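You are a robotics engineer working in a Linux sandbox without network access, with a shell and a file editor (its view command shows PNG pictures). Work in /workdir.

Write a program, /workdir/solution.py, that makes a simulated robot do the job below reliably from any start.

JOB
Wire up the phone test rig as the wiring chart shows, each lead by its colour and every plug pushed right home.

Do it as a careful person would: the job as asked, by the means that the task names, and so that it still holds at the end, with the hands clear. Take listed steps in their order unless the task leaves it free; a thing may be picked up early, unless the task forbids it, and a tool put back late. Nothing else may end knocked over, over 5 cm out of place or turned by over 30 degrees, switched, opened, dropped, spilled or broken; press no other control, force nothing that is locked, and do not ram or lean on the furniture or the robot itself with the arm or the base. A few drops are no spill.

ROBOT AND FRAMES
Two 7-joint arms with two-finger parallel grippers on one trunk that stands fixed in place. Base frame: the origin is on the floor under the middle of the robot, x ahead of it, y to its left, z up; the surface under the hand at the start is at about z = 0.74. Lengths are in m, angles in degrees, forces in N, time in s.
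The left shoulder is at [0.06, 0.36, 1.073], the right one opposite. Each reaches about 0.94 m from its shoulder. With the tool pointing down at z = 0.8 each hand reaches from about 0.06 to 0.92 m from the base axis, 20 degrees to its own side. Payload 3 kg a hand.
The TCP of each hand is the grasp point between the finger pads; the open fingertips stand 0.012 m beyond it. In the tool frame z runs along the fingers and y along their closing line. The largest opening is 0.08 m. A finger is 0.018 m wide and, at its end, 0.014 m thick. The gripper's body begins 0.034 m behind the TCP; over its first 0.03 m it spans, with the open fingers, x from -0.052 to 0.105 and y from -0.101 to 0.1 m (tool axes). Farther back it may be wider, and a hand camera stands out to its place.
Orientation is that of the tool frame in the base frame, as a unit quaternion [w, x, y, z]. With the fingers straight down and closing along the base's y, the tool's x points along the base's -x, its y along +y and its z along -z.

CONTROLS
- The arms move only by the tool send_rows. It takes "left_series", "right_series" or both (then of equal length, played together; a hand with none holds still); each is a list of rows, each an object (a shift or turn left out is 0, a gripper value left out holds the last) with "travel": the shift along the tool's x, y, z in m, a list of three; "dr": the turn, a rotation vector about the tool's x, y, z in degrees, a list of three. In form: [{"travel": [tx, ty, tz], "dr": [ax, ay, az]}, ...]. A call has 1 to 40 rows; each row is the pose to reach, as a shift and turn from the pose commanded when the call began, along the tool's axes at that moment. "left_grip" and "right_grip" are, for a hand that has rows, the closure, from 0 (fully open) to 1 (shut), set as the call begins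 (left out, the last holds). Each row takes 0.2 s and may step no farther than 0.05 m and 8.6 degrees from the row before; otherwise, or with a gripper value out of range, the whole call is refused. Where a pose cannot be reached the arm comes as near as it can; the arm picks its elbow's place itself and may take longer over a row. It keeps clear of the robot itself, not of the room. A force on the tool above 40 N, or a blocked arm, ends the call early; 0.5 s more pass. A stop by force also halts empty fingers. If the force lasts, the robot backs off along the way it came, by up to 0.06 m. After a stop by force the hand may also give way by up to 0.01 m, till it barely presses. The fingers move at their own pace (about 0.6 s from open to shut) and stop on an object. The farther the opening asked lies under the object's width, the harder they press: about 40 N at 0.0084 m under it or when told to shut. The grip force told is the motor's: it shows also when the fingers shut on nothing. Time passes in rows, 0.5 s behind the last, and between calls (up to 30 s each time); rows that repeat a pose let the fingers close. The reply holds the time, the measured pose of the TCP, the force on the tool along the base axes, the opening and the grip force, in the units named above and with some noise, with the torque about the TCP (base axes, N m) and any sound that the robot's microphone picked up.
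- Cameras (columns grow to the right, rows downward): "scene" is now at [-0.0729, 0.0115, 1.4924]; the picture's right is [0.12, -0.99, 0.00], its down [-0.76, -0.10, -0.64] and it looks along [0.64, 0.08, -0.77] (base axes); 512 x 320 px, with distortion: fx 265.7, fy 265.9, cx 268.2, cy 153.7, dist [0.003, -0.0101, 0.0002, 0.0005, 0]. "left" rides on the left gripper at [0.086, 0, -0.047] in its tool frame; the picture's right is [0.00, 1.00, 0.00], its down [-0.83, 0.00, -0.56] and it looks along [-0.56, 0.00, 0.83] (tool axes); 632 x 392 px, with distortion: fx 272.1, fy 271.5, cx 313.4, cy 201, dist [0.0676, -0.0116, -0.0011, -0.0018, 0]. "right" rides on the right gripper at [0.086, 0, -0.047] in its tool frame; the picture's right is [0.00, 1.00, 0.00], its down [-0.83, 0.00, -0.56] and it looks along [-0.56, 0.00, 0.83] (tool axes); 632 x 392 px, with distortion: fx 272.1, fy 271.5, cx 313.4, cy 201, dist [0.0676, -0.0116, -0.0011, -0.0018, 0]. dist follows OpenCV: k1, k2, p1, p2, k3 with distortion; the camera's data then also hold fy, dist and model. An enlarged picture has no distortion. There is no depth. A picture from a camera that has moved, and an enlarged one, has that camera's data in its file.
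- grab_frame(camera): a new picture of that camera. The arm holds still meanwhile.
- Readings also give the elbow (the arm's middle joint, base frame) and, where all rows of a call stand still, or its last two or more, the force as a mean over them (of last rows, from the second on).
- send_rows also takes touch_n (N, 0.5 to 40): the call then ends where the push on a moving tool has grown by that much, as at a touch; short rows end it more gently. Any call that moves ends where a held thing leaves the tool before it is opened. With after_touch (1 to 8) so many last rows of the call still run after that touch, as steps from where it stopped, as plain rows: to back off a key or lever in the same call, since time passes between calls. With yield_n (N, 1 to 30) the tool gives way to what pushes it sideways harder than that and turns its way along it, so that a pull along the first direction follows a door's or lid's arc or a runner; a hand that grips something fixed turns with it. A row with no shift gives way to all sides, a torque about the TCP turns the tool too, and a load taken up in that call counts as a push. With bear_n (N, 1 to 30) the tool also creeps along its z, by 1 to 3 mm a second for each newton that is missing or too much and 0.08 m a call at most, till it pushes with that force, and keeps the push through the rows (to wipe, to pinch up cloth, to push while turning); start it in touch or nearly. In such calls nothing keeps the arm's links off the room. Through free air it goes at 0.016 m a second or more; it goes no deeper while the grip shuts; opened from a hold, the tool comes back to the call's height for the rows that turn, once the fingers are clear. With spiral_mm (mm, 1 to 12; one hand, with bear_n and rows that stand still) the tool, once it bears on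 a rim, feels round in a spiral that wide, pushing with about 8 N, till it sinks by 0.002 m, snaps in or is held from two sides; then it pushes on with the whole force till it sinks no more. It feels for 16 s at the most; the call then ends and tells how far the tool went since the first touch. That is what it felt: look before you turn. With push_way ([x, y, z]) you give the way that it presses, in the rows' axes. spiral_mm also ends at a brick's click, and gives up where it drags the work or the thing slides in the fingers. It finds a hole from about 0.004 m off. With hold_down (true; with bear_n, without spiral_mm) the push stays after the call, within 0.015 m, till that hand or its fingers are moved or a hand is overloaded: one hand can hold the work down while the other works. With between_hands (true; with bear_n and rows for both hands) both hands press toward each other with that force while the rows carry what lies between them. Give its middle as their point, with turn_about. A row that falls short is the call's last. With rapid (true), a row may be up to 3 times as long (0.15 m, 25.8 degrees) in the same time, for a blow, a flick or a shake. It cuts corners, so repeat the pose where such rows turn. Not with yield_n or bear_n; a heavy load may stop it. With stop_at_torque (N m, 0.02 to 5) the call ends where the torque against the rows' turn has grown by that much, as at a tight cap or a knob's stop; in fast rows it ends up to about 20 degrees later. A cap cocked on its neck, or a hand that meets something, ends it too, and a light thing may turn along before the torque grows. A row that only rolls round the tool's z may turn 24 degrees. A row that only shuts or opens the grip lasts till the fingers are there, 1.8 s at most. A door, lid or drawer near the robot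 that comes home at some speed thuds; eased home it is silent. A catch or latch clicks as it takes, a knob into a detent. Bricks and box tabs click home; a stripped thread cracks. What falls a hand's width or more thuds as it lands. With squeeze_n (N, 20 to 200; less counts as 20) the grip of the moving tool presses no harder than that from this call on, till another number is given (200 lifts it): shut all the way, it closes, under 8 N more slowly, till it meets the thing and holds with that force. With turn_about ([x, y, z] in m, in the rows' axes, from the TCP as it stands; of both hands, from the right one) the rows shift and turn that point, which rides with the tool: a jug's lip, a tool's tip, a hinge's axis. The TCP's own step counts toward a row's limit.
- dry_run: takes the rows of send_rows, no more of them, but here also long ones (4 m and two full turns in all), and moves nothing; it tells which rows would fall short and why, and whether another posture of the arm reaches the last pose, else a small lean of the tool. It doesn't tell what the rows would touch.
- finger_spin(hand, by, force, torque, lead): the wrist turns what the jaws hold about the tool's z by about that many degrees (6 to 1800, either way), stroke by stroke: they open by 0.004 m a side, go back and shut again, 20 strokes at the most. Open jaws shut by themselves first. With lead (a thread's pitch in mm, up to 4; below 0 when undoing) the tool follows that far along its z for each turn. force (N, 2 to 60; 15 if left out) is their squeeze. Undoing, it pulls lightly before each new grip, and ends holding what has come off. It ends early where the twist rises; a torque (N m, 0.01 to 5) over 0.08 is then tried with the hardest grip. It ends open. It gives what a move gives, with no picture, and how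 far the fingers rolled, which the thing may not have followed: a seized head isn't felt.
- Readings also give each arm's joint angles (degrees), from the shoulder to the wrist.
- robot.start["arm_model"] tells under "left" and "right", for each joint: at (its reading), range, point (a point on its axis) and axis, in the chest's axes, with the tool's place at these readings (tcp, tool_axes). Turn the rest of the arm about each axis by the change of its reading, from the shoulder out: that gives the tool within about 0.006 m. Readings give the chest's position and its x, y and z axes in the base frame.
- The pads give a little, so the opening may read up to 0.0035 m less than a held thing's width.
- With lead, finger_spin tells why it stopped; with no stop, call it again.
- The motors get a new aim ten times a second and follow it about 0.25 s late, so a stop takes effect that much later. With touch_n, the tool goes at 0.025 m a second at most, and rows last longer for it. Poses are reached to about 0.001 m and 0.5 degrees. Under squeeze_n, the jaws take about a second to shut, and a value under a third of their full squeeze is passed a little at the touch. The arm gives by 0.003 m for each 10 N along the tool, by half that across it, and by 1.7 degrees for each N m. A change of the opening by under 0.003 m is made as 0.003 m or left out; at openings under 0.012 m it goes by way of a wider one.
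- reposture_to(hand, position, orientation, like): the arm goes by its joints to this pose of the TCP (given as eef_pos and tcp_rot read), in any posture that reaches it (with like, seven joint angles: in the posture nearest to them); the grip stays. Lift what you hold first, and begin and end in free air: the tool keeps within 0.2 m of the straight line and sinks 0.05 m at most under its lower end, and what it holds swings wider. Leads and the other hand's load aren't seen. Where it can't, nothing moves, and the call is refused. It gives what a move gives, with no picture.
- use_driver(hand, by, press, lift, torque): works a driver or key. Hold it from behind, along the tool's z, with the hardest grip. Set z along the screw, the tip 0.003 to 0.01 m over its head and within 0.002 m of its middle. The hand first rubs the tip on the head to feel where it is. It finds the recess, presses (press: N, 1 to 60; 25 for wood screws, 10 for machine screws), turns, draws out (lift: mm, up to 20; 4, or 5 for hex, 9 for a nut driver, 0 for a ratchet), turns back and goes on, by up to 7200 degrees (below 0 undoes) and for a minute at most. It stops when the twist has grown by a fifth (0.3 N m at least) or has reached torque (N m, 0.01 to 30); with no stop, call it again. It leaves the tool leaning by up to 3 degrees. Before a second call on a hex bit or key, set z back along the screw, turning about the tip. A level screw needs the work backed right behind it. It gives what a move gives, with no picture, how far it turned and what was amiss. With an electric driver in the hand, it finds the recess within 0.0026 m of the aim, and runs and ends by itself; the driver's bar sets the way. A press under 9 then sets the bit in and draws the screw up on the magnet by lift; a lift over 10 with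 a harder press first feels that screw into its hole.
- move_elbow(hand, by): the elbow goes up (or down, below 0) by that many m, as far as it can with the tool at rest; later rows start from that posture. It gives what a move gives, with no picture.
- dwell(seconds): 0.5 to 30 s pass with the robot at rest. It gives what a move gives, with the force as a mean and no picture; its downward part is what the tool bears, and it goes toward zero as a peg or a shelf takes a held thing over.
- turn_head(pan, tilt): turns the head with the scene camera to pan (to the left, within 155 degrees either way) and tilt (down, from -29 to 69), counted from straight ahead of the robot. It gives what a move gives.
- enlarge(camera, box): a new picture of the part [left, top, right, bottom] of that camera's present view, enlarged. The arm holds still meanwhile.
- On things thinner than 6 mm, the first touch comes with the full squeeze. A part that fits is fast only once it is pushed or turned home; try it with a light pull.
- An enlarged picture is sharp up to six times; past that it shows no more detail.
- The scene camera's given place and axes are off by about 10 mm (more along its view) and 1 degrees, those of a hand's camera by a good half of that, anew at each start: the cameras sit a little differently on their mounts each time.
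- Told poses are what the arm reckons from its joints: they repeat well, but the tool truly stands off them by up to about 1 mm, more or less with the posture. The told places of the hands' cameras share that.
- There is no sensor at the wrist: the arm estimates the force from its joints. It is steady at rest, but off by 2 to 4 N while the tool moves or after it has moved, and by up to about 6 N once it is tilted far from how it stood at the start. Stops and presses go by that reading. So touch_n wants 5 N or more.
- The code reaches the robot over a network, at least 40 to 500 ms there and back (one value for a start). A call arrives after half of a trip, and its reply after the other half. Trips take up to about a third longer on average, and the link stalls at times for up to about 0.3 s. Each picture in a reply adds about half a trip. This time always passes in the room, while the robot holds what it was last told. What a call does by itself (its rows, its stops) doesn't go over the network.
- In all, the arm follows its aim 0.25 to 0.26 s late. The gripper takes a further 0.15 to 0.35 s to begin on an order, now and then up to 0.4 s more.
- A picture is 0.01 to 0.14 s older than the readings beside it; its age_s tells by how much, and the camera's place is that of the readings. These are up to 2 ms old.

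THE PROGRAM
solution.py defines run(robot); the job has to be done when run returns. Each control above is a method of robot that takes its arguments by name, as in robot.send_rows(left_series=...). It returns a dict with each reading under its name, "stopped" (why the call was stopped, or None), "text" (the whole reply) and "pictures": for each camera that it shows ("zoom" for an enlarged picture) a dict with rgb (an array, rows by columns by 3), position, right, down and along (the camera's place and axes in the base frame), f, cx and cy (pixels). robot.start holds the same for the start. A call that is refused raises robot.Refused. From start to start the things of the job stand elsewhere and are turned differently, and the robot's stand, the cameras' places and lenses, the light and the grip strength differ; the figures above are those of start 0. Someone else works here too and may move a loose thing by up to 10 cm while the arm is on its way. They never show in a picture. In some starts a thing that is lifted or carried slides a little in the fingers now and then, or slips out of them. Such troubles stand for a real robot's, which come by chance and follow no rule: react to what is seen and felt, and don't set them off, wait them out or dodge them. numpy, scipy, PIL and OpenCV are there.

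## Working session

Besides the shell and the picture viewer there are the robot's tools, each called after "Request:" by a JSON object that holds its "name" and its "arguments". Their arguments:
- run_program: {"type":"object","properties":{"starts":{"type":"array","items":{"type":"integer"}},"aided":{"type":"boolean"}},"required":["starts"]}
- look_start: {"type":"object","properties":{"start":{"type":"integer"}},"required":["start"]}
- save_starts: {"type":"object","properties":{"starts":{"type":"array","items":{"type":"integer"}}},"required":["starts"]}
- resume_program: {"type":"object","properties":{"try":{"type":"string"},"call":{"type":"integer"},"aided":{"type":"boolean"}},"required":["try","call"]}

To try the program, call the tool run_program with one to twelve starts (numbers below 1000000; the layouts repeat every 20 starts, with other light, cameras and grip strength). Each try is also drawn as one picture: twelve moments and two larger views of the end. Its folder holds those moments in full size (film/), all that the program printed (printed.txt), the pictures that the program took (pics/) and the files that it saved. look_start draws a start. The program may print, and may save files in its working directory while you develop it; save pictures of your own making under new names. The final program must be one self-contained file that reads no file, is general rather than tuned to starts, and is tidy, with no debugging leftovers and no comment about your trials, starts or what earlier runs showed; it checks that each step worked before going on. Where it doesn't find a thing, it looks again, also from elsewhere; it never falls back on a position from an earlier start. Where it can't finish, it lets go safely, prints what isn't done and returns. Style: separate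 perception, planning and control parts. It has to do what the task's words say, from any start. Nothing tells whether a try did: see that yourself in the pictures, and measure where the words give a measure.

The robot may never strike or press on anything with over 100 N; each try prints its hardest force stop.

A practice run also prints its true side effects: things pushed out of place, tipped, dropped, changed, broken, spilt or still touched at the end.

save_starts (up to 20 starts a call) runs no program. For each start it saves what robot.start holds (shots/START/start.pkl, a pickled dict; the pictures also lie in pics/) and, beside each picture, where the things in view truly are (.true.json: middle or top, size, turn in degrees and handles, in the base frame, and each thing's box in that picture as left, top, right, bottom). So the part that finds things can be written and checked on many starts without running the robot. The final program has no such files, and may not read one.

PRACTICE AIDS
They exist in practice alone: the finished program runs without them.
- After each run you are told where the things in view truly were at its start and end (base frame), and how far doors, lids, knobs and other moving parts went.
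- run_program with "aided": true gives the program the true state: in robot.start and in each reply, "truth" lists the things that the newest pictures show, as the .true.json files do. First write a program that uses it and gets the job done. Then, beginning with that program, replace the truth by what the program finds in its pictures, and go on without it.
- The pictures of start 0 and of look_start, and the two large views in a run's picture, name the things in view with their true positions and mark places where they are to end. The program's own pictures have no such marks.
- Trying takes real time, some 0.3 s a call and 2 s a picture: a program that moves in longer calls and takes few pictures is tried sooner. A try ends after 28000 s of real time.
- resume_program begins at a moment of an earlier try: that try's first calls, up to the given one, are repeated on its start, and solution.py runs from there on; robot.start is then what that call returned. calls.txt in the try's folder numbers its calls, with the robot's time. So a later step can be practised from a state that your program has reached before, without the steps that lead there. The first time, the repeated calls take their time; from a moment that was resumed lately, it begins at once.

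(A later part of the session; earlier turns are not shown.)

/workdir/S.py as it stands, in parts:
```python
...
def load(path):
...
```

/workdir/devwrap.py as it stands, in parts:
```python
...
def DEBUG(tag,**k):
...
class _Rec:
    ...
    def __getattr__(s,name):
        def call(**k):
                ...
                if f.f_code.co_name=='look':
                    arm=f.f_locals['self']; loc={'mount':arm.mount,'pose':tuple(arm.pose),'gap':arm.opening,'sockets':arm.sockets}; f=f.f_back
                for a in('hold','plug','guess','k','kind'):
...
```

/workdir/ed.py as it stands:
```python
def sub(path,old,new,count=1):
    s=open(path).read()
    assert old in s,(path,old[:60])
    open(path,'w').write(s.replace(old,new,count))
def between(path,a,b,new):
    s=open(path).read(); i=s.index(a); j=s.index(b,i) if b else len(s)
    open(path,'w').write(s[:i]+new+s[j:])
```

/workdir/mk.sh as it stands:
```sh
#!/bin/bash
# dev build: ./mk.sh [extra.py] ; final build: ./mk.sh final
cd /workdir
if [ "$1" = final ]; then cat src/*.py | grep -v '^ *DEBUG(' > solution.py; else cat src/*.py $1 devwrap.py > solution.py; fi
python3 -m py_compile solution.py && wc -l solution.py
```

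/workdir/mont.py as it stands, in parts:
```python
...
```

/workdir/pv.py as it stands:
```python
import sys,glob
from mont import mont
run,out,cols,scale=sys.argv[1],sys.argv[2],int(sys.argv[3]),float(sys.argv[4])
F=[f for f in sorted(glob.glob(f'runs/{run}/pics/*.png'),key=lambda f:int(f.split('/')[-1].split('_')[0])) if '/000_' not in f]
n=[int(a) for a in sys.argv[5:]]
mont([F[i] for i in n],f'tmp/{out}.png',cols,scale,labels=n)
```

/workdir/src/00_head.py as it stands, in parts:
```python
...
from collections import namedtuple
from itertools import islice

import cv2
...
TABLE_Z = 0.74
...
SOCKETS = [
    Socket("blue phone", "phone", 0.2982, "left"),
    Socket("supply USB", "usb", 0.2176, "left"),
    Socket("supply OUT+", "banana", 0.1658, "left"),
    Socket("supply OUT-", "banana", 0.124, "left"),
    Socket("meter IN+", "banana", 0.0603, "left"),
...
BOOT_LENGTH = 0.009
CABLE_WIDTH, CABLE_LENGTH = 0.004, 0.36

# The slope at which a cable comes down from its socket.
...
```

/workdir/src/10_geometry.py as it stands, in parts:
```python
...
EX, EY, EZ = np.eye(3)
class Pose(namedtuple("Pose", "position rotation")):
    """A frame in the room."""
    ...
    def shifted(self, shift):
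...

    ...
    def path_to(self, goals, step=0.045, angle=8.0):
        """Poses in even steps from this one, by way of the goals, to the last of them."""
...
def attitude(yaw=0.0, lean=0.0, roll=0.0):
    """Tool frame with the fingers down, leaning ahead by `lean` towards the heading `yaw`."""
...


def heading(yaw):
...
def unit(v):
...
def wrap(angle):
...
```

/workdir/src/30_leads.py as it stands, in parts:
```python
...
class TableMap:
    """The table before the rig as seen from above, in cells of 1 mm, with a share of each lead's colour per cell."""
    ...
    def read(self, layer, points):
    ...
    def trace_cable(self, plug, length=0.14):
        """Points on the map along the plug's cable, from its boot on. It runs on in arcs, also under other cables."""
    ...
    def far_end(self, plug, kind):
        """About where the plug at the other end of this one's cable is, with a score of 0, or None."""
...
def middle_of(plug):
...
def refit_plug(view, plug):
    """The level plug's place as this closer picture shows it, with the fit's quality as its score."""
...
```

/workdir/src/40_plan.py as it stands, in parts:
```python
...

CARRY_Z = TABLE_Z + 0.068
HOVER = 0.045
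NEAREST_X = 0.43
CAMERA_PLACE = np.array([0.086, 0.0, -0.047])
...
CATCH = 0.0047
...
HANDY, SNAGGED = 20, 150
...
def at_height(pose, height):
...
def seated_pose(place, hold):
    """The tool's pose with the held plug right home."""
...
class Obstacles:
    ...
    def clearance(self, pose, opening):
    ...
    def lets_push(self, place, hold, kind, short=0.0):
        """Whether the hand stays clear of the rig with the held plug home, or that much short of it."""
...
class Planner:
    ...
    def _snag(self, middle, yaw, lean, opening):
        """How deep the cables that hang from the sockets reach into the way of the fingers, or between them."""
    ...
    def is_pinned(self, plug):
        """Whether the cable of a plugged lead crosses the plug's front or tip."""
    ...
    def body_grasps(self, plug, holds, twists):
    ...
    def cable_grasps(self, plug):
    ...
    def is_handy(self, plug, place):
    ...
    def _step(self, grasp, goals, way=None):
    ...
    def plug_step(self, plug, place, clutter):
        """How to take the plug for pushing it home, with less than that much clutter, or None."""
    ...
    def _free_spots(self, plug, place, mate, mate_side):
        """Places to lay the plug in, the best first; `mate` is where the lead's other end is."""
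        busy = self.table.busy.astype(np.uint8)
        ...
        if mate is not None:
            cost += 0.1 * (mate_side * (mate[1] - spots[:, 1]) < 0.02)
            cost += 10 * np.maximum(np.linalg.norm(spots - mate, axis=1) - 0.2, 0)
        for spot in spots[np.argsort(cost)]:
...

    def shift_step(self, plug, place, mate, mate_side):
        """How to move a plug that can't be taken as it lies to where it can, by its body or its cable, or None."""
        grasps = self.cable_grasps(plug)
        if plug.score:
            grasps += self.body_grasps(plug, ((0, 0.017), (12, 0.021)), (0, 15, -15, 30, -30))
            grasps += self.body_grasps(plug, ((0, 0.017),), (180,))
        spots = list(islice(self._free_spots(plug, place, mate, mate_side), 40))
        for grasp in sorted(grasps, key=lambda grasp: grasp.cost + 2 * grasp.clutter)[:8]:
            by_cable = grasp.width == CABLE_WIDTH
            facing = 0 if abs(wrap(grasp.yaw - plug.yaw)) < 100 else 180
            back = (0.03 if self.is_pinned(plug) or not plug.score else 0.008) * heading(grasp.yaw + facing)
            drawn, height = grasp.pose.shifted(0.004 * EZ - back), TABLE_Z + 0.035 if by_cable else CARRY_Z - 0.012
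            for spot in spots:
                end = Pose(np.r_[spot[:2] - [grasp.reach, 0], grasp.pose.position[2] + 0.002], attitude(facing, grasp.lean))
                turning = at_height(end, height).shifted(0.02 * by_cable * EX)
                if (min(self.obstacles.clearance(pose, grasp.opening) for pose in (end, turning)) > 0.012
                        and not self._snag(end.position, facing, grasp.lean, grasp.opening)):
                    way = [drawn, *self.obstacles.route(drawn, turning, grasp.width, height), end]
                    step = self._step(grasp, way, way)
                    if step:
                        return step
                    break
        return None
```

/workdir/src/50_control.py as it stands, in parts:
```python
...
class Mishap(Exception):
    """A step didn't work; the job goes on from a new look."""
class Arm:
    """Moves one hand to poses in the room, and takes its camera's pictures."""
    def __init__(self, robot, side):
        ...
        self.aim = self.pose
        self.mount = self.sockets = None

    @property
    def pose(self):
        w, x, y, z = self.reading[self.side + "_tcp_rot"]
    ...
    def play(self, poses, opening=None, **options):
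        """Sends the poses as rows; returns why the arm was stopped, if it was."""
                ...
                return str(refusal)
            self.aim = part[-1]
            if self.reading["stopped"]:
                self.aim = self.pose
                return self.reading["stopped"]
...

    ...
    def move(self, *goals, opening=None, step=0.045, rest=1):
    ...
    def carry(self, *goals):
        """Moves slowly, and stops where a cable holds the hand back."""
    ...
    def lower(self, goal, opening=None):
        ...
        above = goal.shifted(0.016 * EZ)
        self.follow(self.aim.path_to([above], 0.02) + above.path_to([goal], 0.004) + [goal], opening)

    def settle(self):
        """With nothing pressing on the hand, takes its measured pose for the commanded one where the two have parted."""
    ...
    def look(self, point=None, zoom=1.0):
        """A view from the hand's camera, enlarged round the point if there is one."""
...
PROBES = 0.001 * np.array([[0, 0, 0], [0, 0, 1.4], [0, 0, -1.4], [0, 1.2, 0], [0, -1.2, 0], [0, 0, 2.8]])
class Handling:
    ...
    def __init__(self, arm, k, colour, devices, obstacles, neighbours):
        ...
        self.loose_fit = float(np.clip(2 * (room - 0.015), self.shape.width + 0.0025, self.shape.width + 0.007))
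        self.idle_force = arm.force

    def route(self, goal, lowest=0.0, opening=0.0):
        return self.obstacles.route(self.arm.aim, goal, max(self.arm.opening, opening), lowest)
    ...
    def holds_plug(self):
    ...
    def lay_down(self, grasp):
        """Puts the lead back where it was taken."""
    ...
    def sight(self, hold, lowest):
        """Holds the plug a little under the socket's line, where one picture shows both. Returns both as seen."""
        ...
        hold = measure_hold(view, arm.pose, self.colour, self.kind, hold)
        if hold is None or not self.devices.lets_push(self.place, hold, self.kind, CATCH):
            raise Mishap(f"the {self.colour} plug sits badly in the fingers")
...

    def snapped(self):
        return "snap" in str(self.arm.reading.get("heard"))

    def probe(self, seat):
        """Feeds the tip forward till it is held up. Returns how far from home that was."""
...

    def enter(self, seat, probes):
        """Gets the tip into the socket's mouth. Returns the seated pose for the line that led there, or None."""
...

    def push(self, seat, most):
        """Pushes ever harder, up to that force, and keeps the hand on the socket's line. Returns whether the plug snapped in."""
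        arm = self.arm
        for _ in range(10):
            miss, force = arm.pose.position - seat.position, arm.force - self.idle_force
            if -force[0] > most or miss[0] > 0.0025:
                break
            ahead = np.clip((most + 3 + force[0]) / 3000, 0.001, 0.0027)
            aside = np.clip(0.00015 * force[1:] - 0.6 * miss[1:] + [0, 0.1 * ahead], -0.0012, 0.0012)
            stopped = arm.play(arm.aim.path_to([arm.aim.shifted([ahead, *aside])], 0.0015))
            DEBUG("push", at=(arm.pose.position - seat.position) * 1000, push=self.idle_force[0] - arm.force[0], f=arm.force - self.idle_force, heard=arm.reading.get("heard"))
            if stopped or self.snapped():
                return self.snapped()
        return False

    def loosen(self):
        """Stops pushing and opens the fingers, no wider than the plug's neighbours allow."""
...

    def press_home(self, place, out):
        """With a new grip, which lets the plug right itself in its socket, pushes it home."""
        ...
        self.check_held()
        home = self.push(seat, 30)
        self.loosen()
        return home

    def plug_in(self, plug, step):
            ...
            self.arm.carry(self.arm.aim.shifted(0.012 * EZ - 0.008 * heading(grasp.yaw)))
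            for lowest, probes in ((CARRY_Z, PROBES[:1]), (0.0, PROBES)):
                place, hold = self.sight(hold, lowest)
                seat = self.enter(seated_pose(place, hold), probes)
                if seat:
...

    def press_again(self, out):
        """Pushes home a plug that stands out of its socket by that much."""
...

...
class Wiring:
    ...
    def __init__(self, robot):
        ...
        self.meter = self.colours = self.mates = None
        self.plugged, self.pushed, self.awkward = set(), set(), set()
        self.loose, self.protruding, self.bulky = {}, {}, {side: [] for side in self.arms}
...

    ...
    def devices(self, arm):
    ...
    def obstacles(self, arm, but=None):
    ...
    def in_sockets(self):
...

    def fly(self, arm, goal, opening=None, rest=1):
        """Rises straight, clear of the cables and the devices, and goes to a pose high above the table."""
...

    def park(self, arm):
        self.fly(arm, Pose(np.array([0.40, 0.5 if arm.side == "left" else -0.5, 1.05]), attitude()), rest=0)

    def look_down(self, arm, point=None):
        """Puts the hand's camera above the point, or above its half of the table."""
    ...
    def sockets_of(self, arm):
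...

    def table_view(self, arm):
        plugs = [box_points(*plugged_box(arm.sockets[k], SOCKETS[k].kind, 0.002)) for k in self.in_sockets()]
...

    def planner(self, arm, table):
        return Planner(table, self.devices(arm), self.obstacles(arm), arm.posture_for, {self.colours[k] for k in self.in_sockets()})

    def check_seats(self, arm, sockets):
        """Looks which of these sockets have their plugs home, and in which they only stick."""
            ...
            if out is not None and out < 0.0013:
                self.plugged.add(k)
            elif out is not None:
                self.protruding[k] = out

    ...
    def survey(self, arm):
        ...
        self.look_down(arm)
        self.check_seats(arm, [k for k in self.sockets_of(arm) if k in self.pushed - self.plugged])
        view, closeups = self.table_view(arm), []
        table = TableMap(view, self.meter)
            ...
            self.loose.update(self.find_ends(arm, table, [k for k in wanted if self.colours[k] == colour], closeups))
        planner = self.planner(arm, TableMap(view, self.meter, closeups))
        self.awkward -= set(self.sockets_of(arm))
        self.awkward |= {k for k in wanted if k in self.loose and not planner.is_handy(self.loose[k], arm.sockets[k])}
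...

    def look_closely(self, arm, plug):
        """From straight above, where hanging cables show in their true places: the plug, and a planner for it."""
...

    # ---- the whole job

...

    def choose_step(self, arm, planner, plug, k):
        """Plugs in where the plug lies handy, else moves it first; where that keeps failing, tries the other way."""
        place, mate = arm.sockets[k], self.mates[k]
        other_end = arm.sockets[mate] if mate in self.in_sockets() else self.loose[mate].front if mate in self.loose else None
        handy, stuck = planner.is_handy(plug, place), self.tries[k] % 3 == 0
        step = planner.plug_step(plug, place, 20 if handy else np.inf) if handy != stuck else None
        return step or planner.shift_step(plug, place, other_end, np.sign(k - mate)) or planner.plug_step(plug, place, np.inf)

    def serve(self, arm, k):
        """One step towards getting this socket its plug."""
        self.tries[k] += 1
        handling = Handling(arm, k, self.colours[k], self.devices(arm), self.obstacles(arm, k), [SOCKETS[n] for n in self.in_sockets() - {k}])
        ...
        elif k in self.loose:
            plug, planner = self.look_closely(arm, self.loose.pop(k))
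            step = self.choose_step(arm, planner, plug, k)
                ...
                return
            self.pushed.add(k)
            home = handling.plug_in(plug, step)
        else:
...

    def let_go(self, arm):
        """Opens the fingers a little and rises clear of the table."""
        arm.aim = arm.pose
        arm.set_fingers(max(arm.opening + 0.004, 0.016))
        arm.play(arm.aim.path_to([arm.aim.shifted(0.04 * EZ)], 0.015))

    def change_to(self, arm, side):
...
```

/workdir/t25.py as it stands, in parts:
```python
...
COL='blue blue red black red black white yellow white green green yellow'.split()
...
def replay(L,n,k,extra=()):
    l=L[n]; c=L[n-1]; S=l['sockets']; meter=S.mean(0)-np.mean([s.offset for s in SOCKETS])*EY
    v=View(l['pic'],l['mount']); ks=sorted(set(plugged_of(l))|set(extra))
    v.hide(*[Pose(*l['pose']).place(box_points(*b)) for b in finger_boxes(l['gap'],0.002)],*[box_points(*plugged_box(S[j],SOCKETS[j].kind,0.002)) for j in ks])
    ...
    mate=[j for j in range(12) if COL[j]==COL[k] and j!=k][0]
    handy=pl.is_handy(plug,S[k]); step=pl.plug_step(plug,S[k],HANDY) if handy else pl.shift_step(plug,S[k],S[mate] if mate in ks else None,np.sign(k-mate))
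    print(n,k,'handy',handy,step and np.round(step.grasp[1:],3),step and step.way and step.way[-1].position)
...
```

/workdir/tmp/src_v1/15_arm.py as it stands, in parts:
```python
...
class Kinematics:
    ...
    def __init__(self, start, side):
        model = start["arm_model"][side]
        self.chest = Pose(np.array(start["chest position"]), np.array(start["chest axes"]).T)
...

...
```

```bash
cd /workdir && python3 - <<'EOF'
from ed import *
H,R,Ld,P,C=('src/'+n+'.py' for n in ('00_head','20_rig','30_leads','40_plan','50_control'))
sub(H,'0.004, 0.36\n','0.004, 0.35\n')
sub(P,'CARRY_Z = TABLE_Z + 0.068\n','CARRY_Z = TABLE_Z + 0.068\nFREE_Z = TABLE_Z + 0.22\n')
# planner: a plugged mate limits how far the cable can be drawn
between(P,'    def shift_step(','' ,'''    def shift_step(self, plug, place, mate, mate_side):
        """How to move a plug that can't be taken as it lies to where it can, by its body or its cable, or None."""
        grasps = self.cable_grasps(plug)
        if plug.score:
            grasps += self.body_grasps(plug, ((0, 0.017), (12, 0.021)), (0, 15, -15, 30, -30))
            grasps += self.body_grasps(plug, ((0, 0.017),), (180,))
        spots = list(islice(self._free_spots(plug, place, mate, mate_side), 60))
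        for grasp in sorted(grasps, key=lambda grasp: grasp.cost + 2 * grasp.clutter)[:12]:
            by_cable = grasp.width == CABLE_WIDTH
            facing = 0 if abs(wrap(grasp.yaw - plug.yaw)) < 100 else 180
            back = (0.03 if self.is_pinned(plug) or not plug.score else 0.008) * heading(grasp.yaw + facing)
            drawn, height = grasp.pose.shifted(0.004 * EZ - back), TABLE_Z + 0.035 if by_cable else CARRY_Z - 0.012
            for spot in spots:
                end = Pose(np.r_[spot[:2] - [grasp.reach, 0], grasp.pose.position[2] + 0.002], attitude(facing, grasp.lean))
                turning = at_height(end, height).shifted(0.02 * by_cable * EX)
                taut = plug.colour in self.anchored and np.linalg.norm(end.position - mate.front) > CABLE_LENGTH + 0.04 - grasp.reach
                if taut or self._snag(end.position, facing, grasp.lean, grasp.opening):
                    continue
                if min(self.obstacles.clearance(pose, grasp.opening) for pose in (end, turning)) > 0.012:
                    way = [drawn, *self.obstacles.route(drawn, turning, grasp.width, height), end]
                    step = self._step(grasp, way, way)
                    if step:
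                        return step
                    break
        return None
''')
sub(P,"`mate` is where the lead's other end is.","`mate` is the lead's other plug, if it is known.")
sub(P,'(mate[1] - spots[:, 1])','(mate.front[1] - spots[:, 1])'); sub(P,'spots - mate, axis','spots - mate.front, axis')
# arm
sub(C,'''        self.mount = self.sockets = None

''','''        self.mount = self.sockets = None
        self.sounds = []

''')
sub(C,'''            self.aim = part[-1]
''','''            self.aim = part[-1]
            self.sounds += [sound for sound in ("pop", "snap") if sound in str(self.reading.get("heard"))]
''')
sub(C,'''above.path_to([goal], 0.004) + [goal], opening)
''','''above.path_to([goal], 0.004) + [goal], opening, touch_n=12)

    def climb(self):
        """Rises out of the cables' reach. Where one has caught on a finger, goes its way till it slips off."""
        for _ in range(8):
            if self.aim.position[2] > FREE_Z - 0.02:
                return
            idle, low = self.force, at_height(self.aim, max(self.aim.position[2], TABLE_Z + 0.13))
            if not self.play(self.aim.path_to([low, at_height(Pose(low.position, attitude()), FREE_Z)], 0.02, 6.0), touch_n=12):
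                return
            pull = unit((self.force - idle) * [1, 1, 0])
            DEBUG("hooked", at=self.pose.position, f=self.force - idle)
            slack = at_height(self.aim, max(self.aim.position[2] - 0.05, TABLE_Z + 0.125))
            self.play(self.aim.path_to([slack, slack.shifted(0.05 * pull)], 0.02), 0.05, touch_n=12)
        raise Mishap(f"a cable holds the {self.side} hand")
''')
# handling
sub(C,'''        self.idle_force = arm.force

    def route''','''        self.idle_force, self.earlier_sounds = arm.force, len(arm.sounds)
        # Only a long tip holds its plug in the socket before it has passed the catch.
        self.sticks = self.shape.tip > CATCH + 0.003

    def route''')
sub(C,'self.devices.lets_push(self.place, hold, self.kind, CATCH):','self.devices.lets_push(self.place, hold, self.kind, CATCH + 0.004):')
sub(C,'return "snap" in str(self.arm.reading.get("heard"))','return self.arm.sounds[self.earlier_sounds:][-1:] == ["snap"]')
between(C,'    def enter(','    def push(','''    def mouths(self, seat, probes):
        """Feels for the socket's mouth round the aim. Yields the seated pose whenever the tip may be in it."""
        arm, tip, outs = self.arm, self.shape.tip, []
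        arm.move(seat.shifted(-(tip + 0.008) * EX), step=0.006, rest=0)
        for offset in probes:
            outs.append(self.probe(seat.shifted(offset)))
            if outs[-1] < (tip + CATCH) / 2 or not self.sticks:
                yield seat.shifted(offset)
            arm.move(seat.shifted(offset - (tip + 0.003) * EX), step=0.004, rest=0)
        if self.sticks and min(outs) < np.median(outs) - 0.0012:
            seat = seat.shifted(probes[np.argmin(outs)])
            self.probe(seat)
            yield seat

''')
sub(C,'''    def loosen(self):''','''    def insert(self, hold):
        """Gets the held plug into its socket, home or at least to the catch. Returns the socket's place as seen."""
        for lowest, probes in ((CARRY_Z, PROBES[:1]), (0.0, PROBES)):
            place, hold = self.sight(hold, lowest)
            for seat in self.mouths(seated_pose(place, hold), probes):
                if self.devices.lets_push(place, hold, self.kind) or not self.sticks:
                    self.push(seat, 23 if self.sticks else 26)
                if self.snapped() or self.sticks:
                    return place
        raise Mishap(f"the {self.colour} plug didn't find the {self.socket.name} socket")

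    def loosen(self):''')
between(C,'    def push(','    def insert(','''    def push(self, seat, most):
        """Pushes ever harder till the plug snaps in, up to that force, and keeps the hand on the socket's line."""
        arm = self.arm
        for _ in range(10):
            miss, force = arm.pose.position - seat.position, arm.force - self.idle_force
            if self.snapped() or -force[0] > most or miss[0] > 0.0025:
                return
            ahead = np.clip((most + 3 + force[0]) / 3000, 0.001, 0.0027)
            aside = np.clip(0.00015 * force[1:] - 0.6 * miss[1:] + [0, 0.1 * ahead], -0.0012, 0.0012)
            if arm.play(arm.aim.path_to([arm.aim.shifted([ahead, *aside])], 0.0015)):
                return
            DEBUG("push", at=(arm.pose.position - seat.position) * 1000, push=self.idle_force[0] - arm.force[0], f=arm.force - self.idle_force, heard=arm.reading.get("heard"))

''')
sub(C,'''        home = self.push(seat, 30)
        self.loosen()
        return home
''','''        self.push(seat, 30)
        self.loosen()
        return self.snapped()
''')
between(C,'''            for lowest, probes in ((CARRY_Z, PROBES[:1]), (0.0, PROBES)):
                place, hold = self.sight(hold, lowest)
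                seat''','    def press_again','''            place = self.insert(hold)
        except Mishap:
            if self.holds_plug():
                self.lay_down(grasp)
            raise
        self.loosen()
        return self.snapped() or self.press_home(place, CATCH) or self.press_home(place, CATCH / 2)

''')
# wiring
between(C,'    def fly(','    def park(','''    def fly(self, arm, goal, rest=1):
        """Goes to a pose high above the table."""
        arm.climb()
        arm.move(goal, rest=rest)
        arm.settle()

''')
sub(C,'''    def table_view(self, arm):''','''    def plug_of(self, arm, k):
        """The plug for this socket, in it or loose, or None where it isn't known."""
        if k in self.in_sockets():
            return Plug(self.colours[k], SOCKETS[k].kind, arm.sockets[k], 0.0, 1.0)
        return self.loose.get(k)

    def traced(self, arm, table, k):
        """The plug for this socket as found by following the cable from the lead's other plug, or None."""
        mate = self.plug_of(arm, self.mates[k])
        return mate and table.far_end(mate, SOCKETS[k].kind)

    def table_view(self, arm):''')
sub(C,'{self.colours[k] for k in self.in_sockets()})','[self.plug_of(arm, k) for k in self.in_sockets()])')
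sub(C,'''        self.check_seats(arm, [k for k in self.sockets_of(arm) if k in self.pushed - self.plugged])
''','''        if any("pop" in other.sounds for other in self.arms.values()):
            self.doubtful |= self.plugged
        for other in self.arms.values():
            other.sounds.clear()
        self.check_seats(arm, [k for k in self.sockets_of(arm) if k in self.doubtful])
''')
sub(C,'self.plugged, self.pushed, self.awkward','self.plugged, self.doubtful, self.awkward')
sub(C,'''            self.pushed.add(k)
''','''            self.doubtful.add(k)
''')
sub(C,'''                self.plugged.add(k)
            elif out''','''                self.plugged.add(k)
                self.doubtful.discard(k)
            elif out''')
sub(C,'''            self.plugged.add(k)
            self.misses[arm.side] = 0''','''            self.plugged.add(k)
            self.doubtful.discard(k)
            self.misses[arm.side] = 0''')
sub(C,'''        planner = self.planner(arm, TableMap(view, self.meter, closeups))
''','''        for k in wanted:
            plug = self.loose.get(k) or self.traced(arm, table, k)
            if plug:
                self.loose[k] = plug
        planner = self.planner(arm, TableMap(view, self.meter, closeups))
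''')
between(C,'    def look_closely(','    # ---- the whole job','''    def look_closely(self, arm, k):
        """From straight above: the socket's plug, with a score of 0 where only its cable shows clearly, and a planner."""
        plug = self.loose.pop(k)
        self.look_down(arm, middle_of(plug))
        closeup = arm.look(middle_of(plug) - 0.025 * heading(plug.yaw), 2.6)
        table, seen = TableMap(self.table_view(arm), self.meter, [closeup]), refit_plug(closeup, plug)
        DEBUG("close", d=(seen.front - plug.front) * 1000, yaw=seen.yaw - plug.yaw, q=seen.score, was=plug.score)
        if seen.score < (0.5 if plug.score else 0.65):
            seen = self.traced(arm, table, k) or plug._replace(score=0.0)
            if np.linalg.norm(seen.front - plug.front) > 0.04 or len(table.trace_cable(seen)) < 10:
                raise Mishap(f"the {plug.colour} plug is no longer where it was")
        return seen, self.planner(arm, table)

''')
between(C,'    def choose_step(','    def serve(','''    def choose_step(self, arm, planner, plug, k):
        """Plugs in where the plug lies handy, else moves it first; where that keeps failing, tries other ways."""
        place, mate = arm.sockets[k], self.mates[k]
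        shift = partial(planner.shift_step, place=place, mate=self.plug_of(arm, mate), mate_side=np.sign(k - mate))
        if not plug.score or self.tries[k] % 5 == 0:
            return shift(plug._replace(score=0.0))
        handy, stuck = planner.is_handy(plug, place), self.tries[k] % 5 == 3
        step = planner.plug_step(plug, place, HANDY if handy else SNAGGED) if handy != stuck else None
        return step or shift(plug) or planner.plug_step(plug, place, np.inf)

''')
sub(C,'self.look_closely(arm, self.loose.pop(k))','self.look_closely(arm, k)')
sub(H,'from itertools import islice\n','from functools import partial\nfrom itertools import islice\n')
sub(C,'''        arm.play(arm.aim.path_to([arm.aim.shifted(0.04 * EZ)], 0.015))
''','')
sub(C,'''"""Opens the fingers a little and rises clear of the table."""''','''"""Stops pressing and opens the fingers a little."""''')
sub('devwrap.py',"loc={'mount':arm.mount,","loc={'ins':sorted(f.f_back.f_locals['self'].in_sockets()) if hasattr(f.f_back.f_locals.get('self'),'in_sockets') else None,'mount':arm.mount,")
EOF
cat > exp6.py <<'EOF'

import pickle as _p
def run(robot):
    st=_p.load(open('/workdir/shots/5/start.pkl','rb')); st.update({k:v for k,v in robot.start.items() if k not in('pictures',)})
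    robot.start=st
    arm=Arm(robot,'right')
    arm.look()
    arm.climb()
    arm.look()
    DEBUG('free',at=arm.pose.position,f=arm.force,s=arm.sounds)
    arm.carry(Pose(np.array([0.45,-0.3,1.05]),attitude()))
    DEBUG('free',at=arm.pose.position,f=arm.force,s=arm.sounds)
EOF
./mk.sh exp6.py; head -12 exp5.py
```

```text
1734 solution.py
def run(robot):
    b=Bot(robot)
    c=find_meter(View(robot.start['pictures']['scene']))
    plugs={t['name']:t for t in robot.start['truth'] if 'plug' in t['name']}
    offs=[(1,0),(-1,0),(0,1),(0,-1),(2,0),(-2,0),(0,2),(0,-2),(3,0),(-3,0),(0,3),(0,-3)]
    b.move('right',[0.40,-0.4,1.05],attitude())
    h='left'
    S=b.survey(h,c)
    try:
        dev_tol(b,h,plugs['blue usb plug'],S[1],offs)
        dev_tol(b,h,dev_find(b,h,plugs['blue phone plug']['centre'],'blue phone plug'),S[0],offs)
        dev_tol(b,h,dev_find(b,h,[0.59,0.2,0.745],'black banana plug'),S[5],offs)
```

```bash
cd /workdir && python3 - <<'EOF'
import pickle,json,numpy as np
st=pickle.load(open('shots/5/start.pkl','rb'))
am=json.loads(json.dumps(st['arm_model'],default=lambda a:a.tolist()))
s=open('exp6.py').read().replace("st=_p.load(open('/workdir/shots/5/start.pkl','rb')); st.update({k:v for k,v in robot.start.items() if k not in('pictures',)})","st={'arm_model':%r,**robot.start}"%am)
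open('exp6.py','w').write(s)
EOF
./mk.sh exp6.py
```

```text
1734 solution.py
```

Request:
{"name": "resume_program", "arguments": {"try": "014_start5", "call": 664, "aided": true}}

```text
start 5: the program ran to its end; ended at 925 s after 4 calls; force stops 1, the hardest at 40 N; side effects: none; picture: runs/015_start5/film.png
truly, at the start (base frame, m): blue lead middle [0.353, 0.27, 0.743]; blue phone plug middle [0.441, 0.331, 0.744], turned -70.0 degrees; blue usb plug middle [0.47, 0.271, 0.744], turned -80.0 degrees; red lead middle [0.393, 0.093, 0.742]; red banana plug middle [0.489, 0.156, 0.745], turned -71.0 degrees; red banana plug middle [0.507, 0.102, 0.745], turned -71.0 degrees; black lead middle [0.442, 0.26, 0.742]; black banana plug middle [0.557, 0.275, 0.745], turned -95.0 degrees; black banana plug middle [0.55, 0.219, 0.745], turned -95.0 degrees; white lead middle [0.35, -0.001, 0.743]; white usb plug middle [0.456, 0.031, 0.744], turned -86.0 degrees; white phone plug middle [0.457, -0.01, 0.745], turned -82.0 degrees; yellow lead middle [0.391, -0.218, 0.742]; yellow usb plug middle [0.501, -0.197, 0.744], turned -94.0 degrees; yellow power plug middle [0.498, -0.252, 0.745], turned -94.0 degrees; green lead middle [0.426, -0.06, 0.742]
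truly, at the end (base frame, m): blue lead middle [0.487, 0.304, 0.761]; blue phone plug middle [0.591, 0.361, 0.776], turned -90.0 degrees; blue usb plug middle [0.59, 0.28, 0.776], turned -89.0 degrees; red lead middle [0.5, 0.201, 0.767]; red banana plug middle [0.592, 0.228, 0.776], turned -90.0 degrees; red banana plug middle [0.593, 0.122, 0.776], turned -90.0 degrees; black lead middle [0.49, 0.156, 0.756]; black banana plug middle [0.592, 0.186, 0.776], turned -90.0 degrees; black banana plug middle [0.592, 0.084, 0.776], turned -90.0 degrees; white lead middle [0.488, -0.023, 0.758]; white usb plug middle [0.591, 0.042, 0.776], turned -90.0 degrees; white phone plug middle [0.591, -0.087, 0.776], turned -90.0 degrees; yellow lead middle [0.477, -0.079, 0.753]; yellow usb plug middle [0.591, 0.002, 0.776], turned -89.0 degrees; yellow power plug middle [0.544, -0.214, 0.746], turned -134.0 degrees; green lead middle [0.448, -0.138, 0.743]
```

```bash
cd /workdir && cat runs/015_start5/out.txt | cut -c1-220; cat runs/015_start5/printed.txt; python3 pv.py 015_start5 a 2 1.0 0 1
```

```text
917s c3 p1 free at=[ 0.574  -0.1783  0.9609] f=[ 2.   0.1 -2.8] s=[]
925s c4 p1 free at=[ 0.4503 -0.2992  1.0506] f=[ 2.  -0.5 -1.6] s=[]
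925s c4 p1 finished cpu=1.318
```

View /workdir/tmp/a.png

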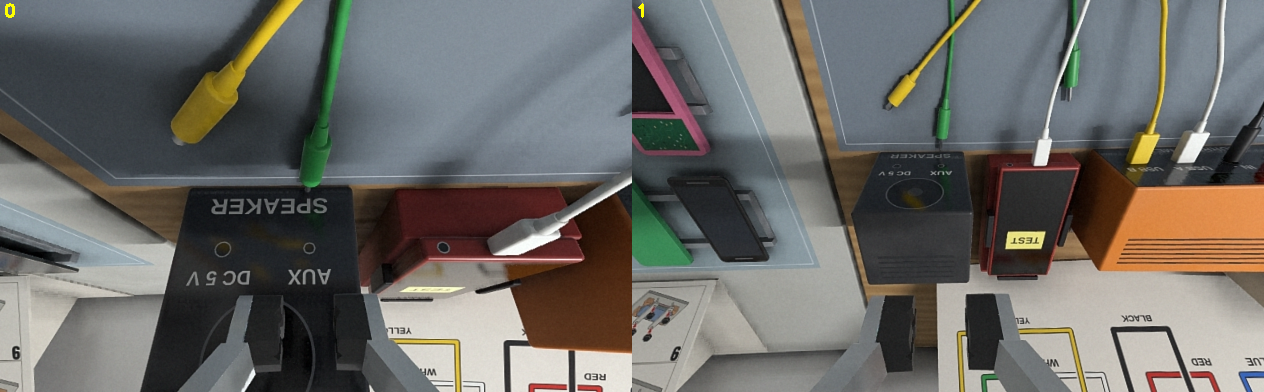

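```bash
cd /workdir && ./mk.sh && python3 - <<'EOF'
import re
s=open('/workdir/t25.py').read()
s=s.replace("ks=sorted(set(plugged_of(l))|set(extra))","ks=l.get('ins') if l.get('ins') is not None else sorted(set(plugged_of(l))|set(extra))")
s=s.replace("S[mate] if mate in ks else None","Plug(COL[mate],SOCKETS[mate].kind,S[mate],0,1) if mate in ks else None")
open('/workdir/t25.py','w').write(s)
EOF
time python3 t25.py 014_start1:121,2 014_start8:109,7:130,5 014_start7:153,3; python3 -m pyflakes solution.py 2>/dev/null | head
```

```text
1722 solution.py
121 2 handy False [-15.425   0.      0.047   0.004   0.013   0.     25.   ] [0.6071 0.2298 0.7537]
   far end [ 0.003 -0.002  0.   ] 388
109 7 handy False [29.926  0.     0.165  0.004  0.013  0.    70.   ] [ 0.3899 -0.2987  0.7537]
   far end [-0.006 -0.008  0.   ] 404
130 5 handy False [-0.434  0.     0.127  0.004  0.013  0.    55.   ] [0.3975 0.0743 0.7537]
153 3 handy False [ 17.537  12.      0.161   0.004   0.019  27.    113.6  ] [0.4937 0.1141 0.7553]
   far end [0.001 0.007 0.   ] 404
real	0m6.406s
user	0m6.746s
sys	0m0.432s
```

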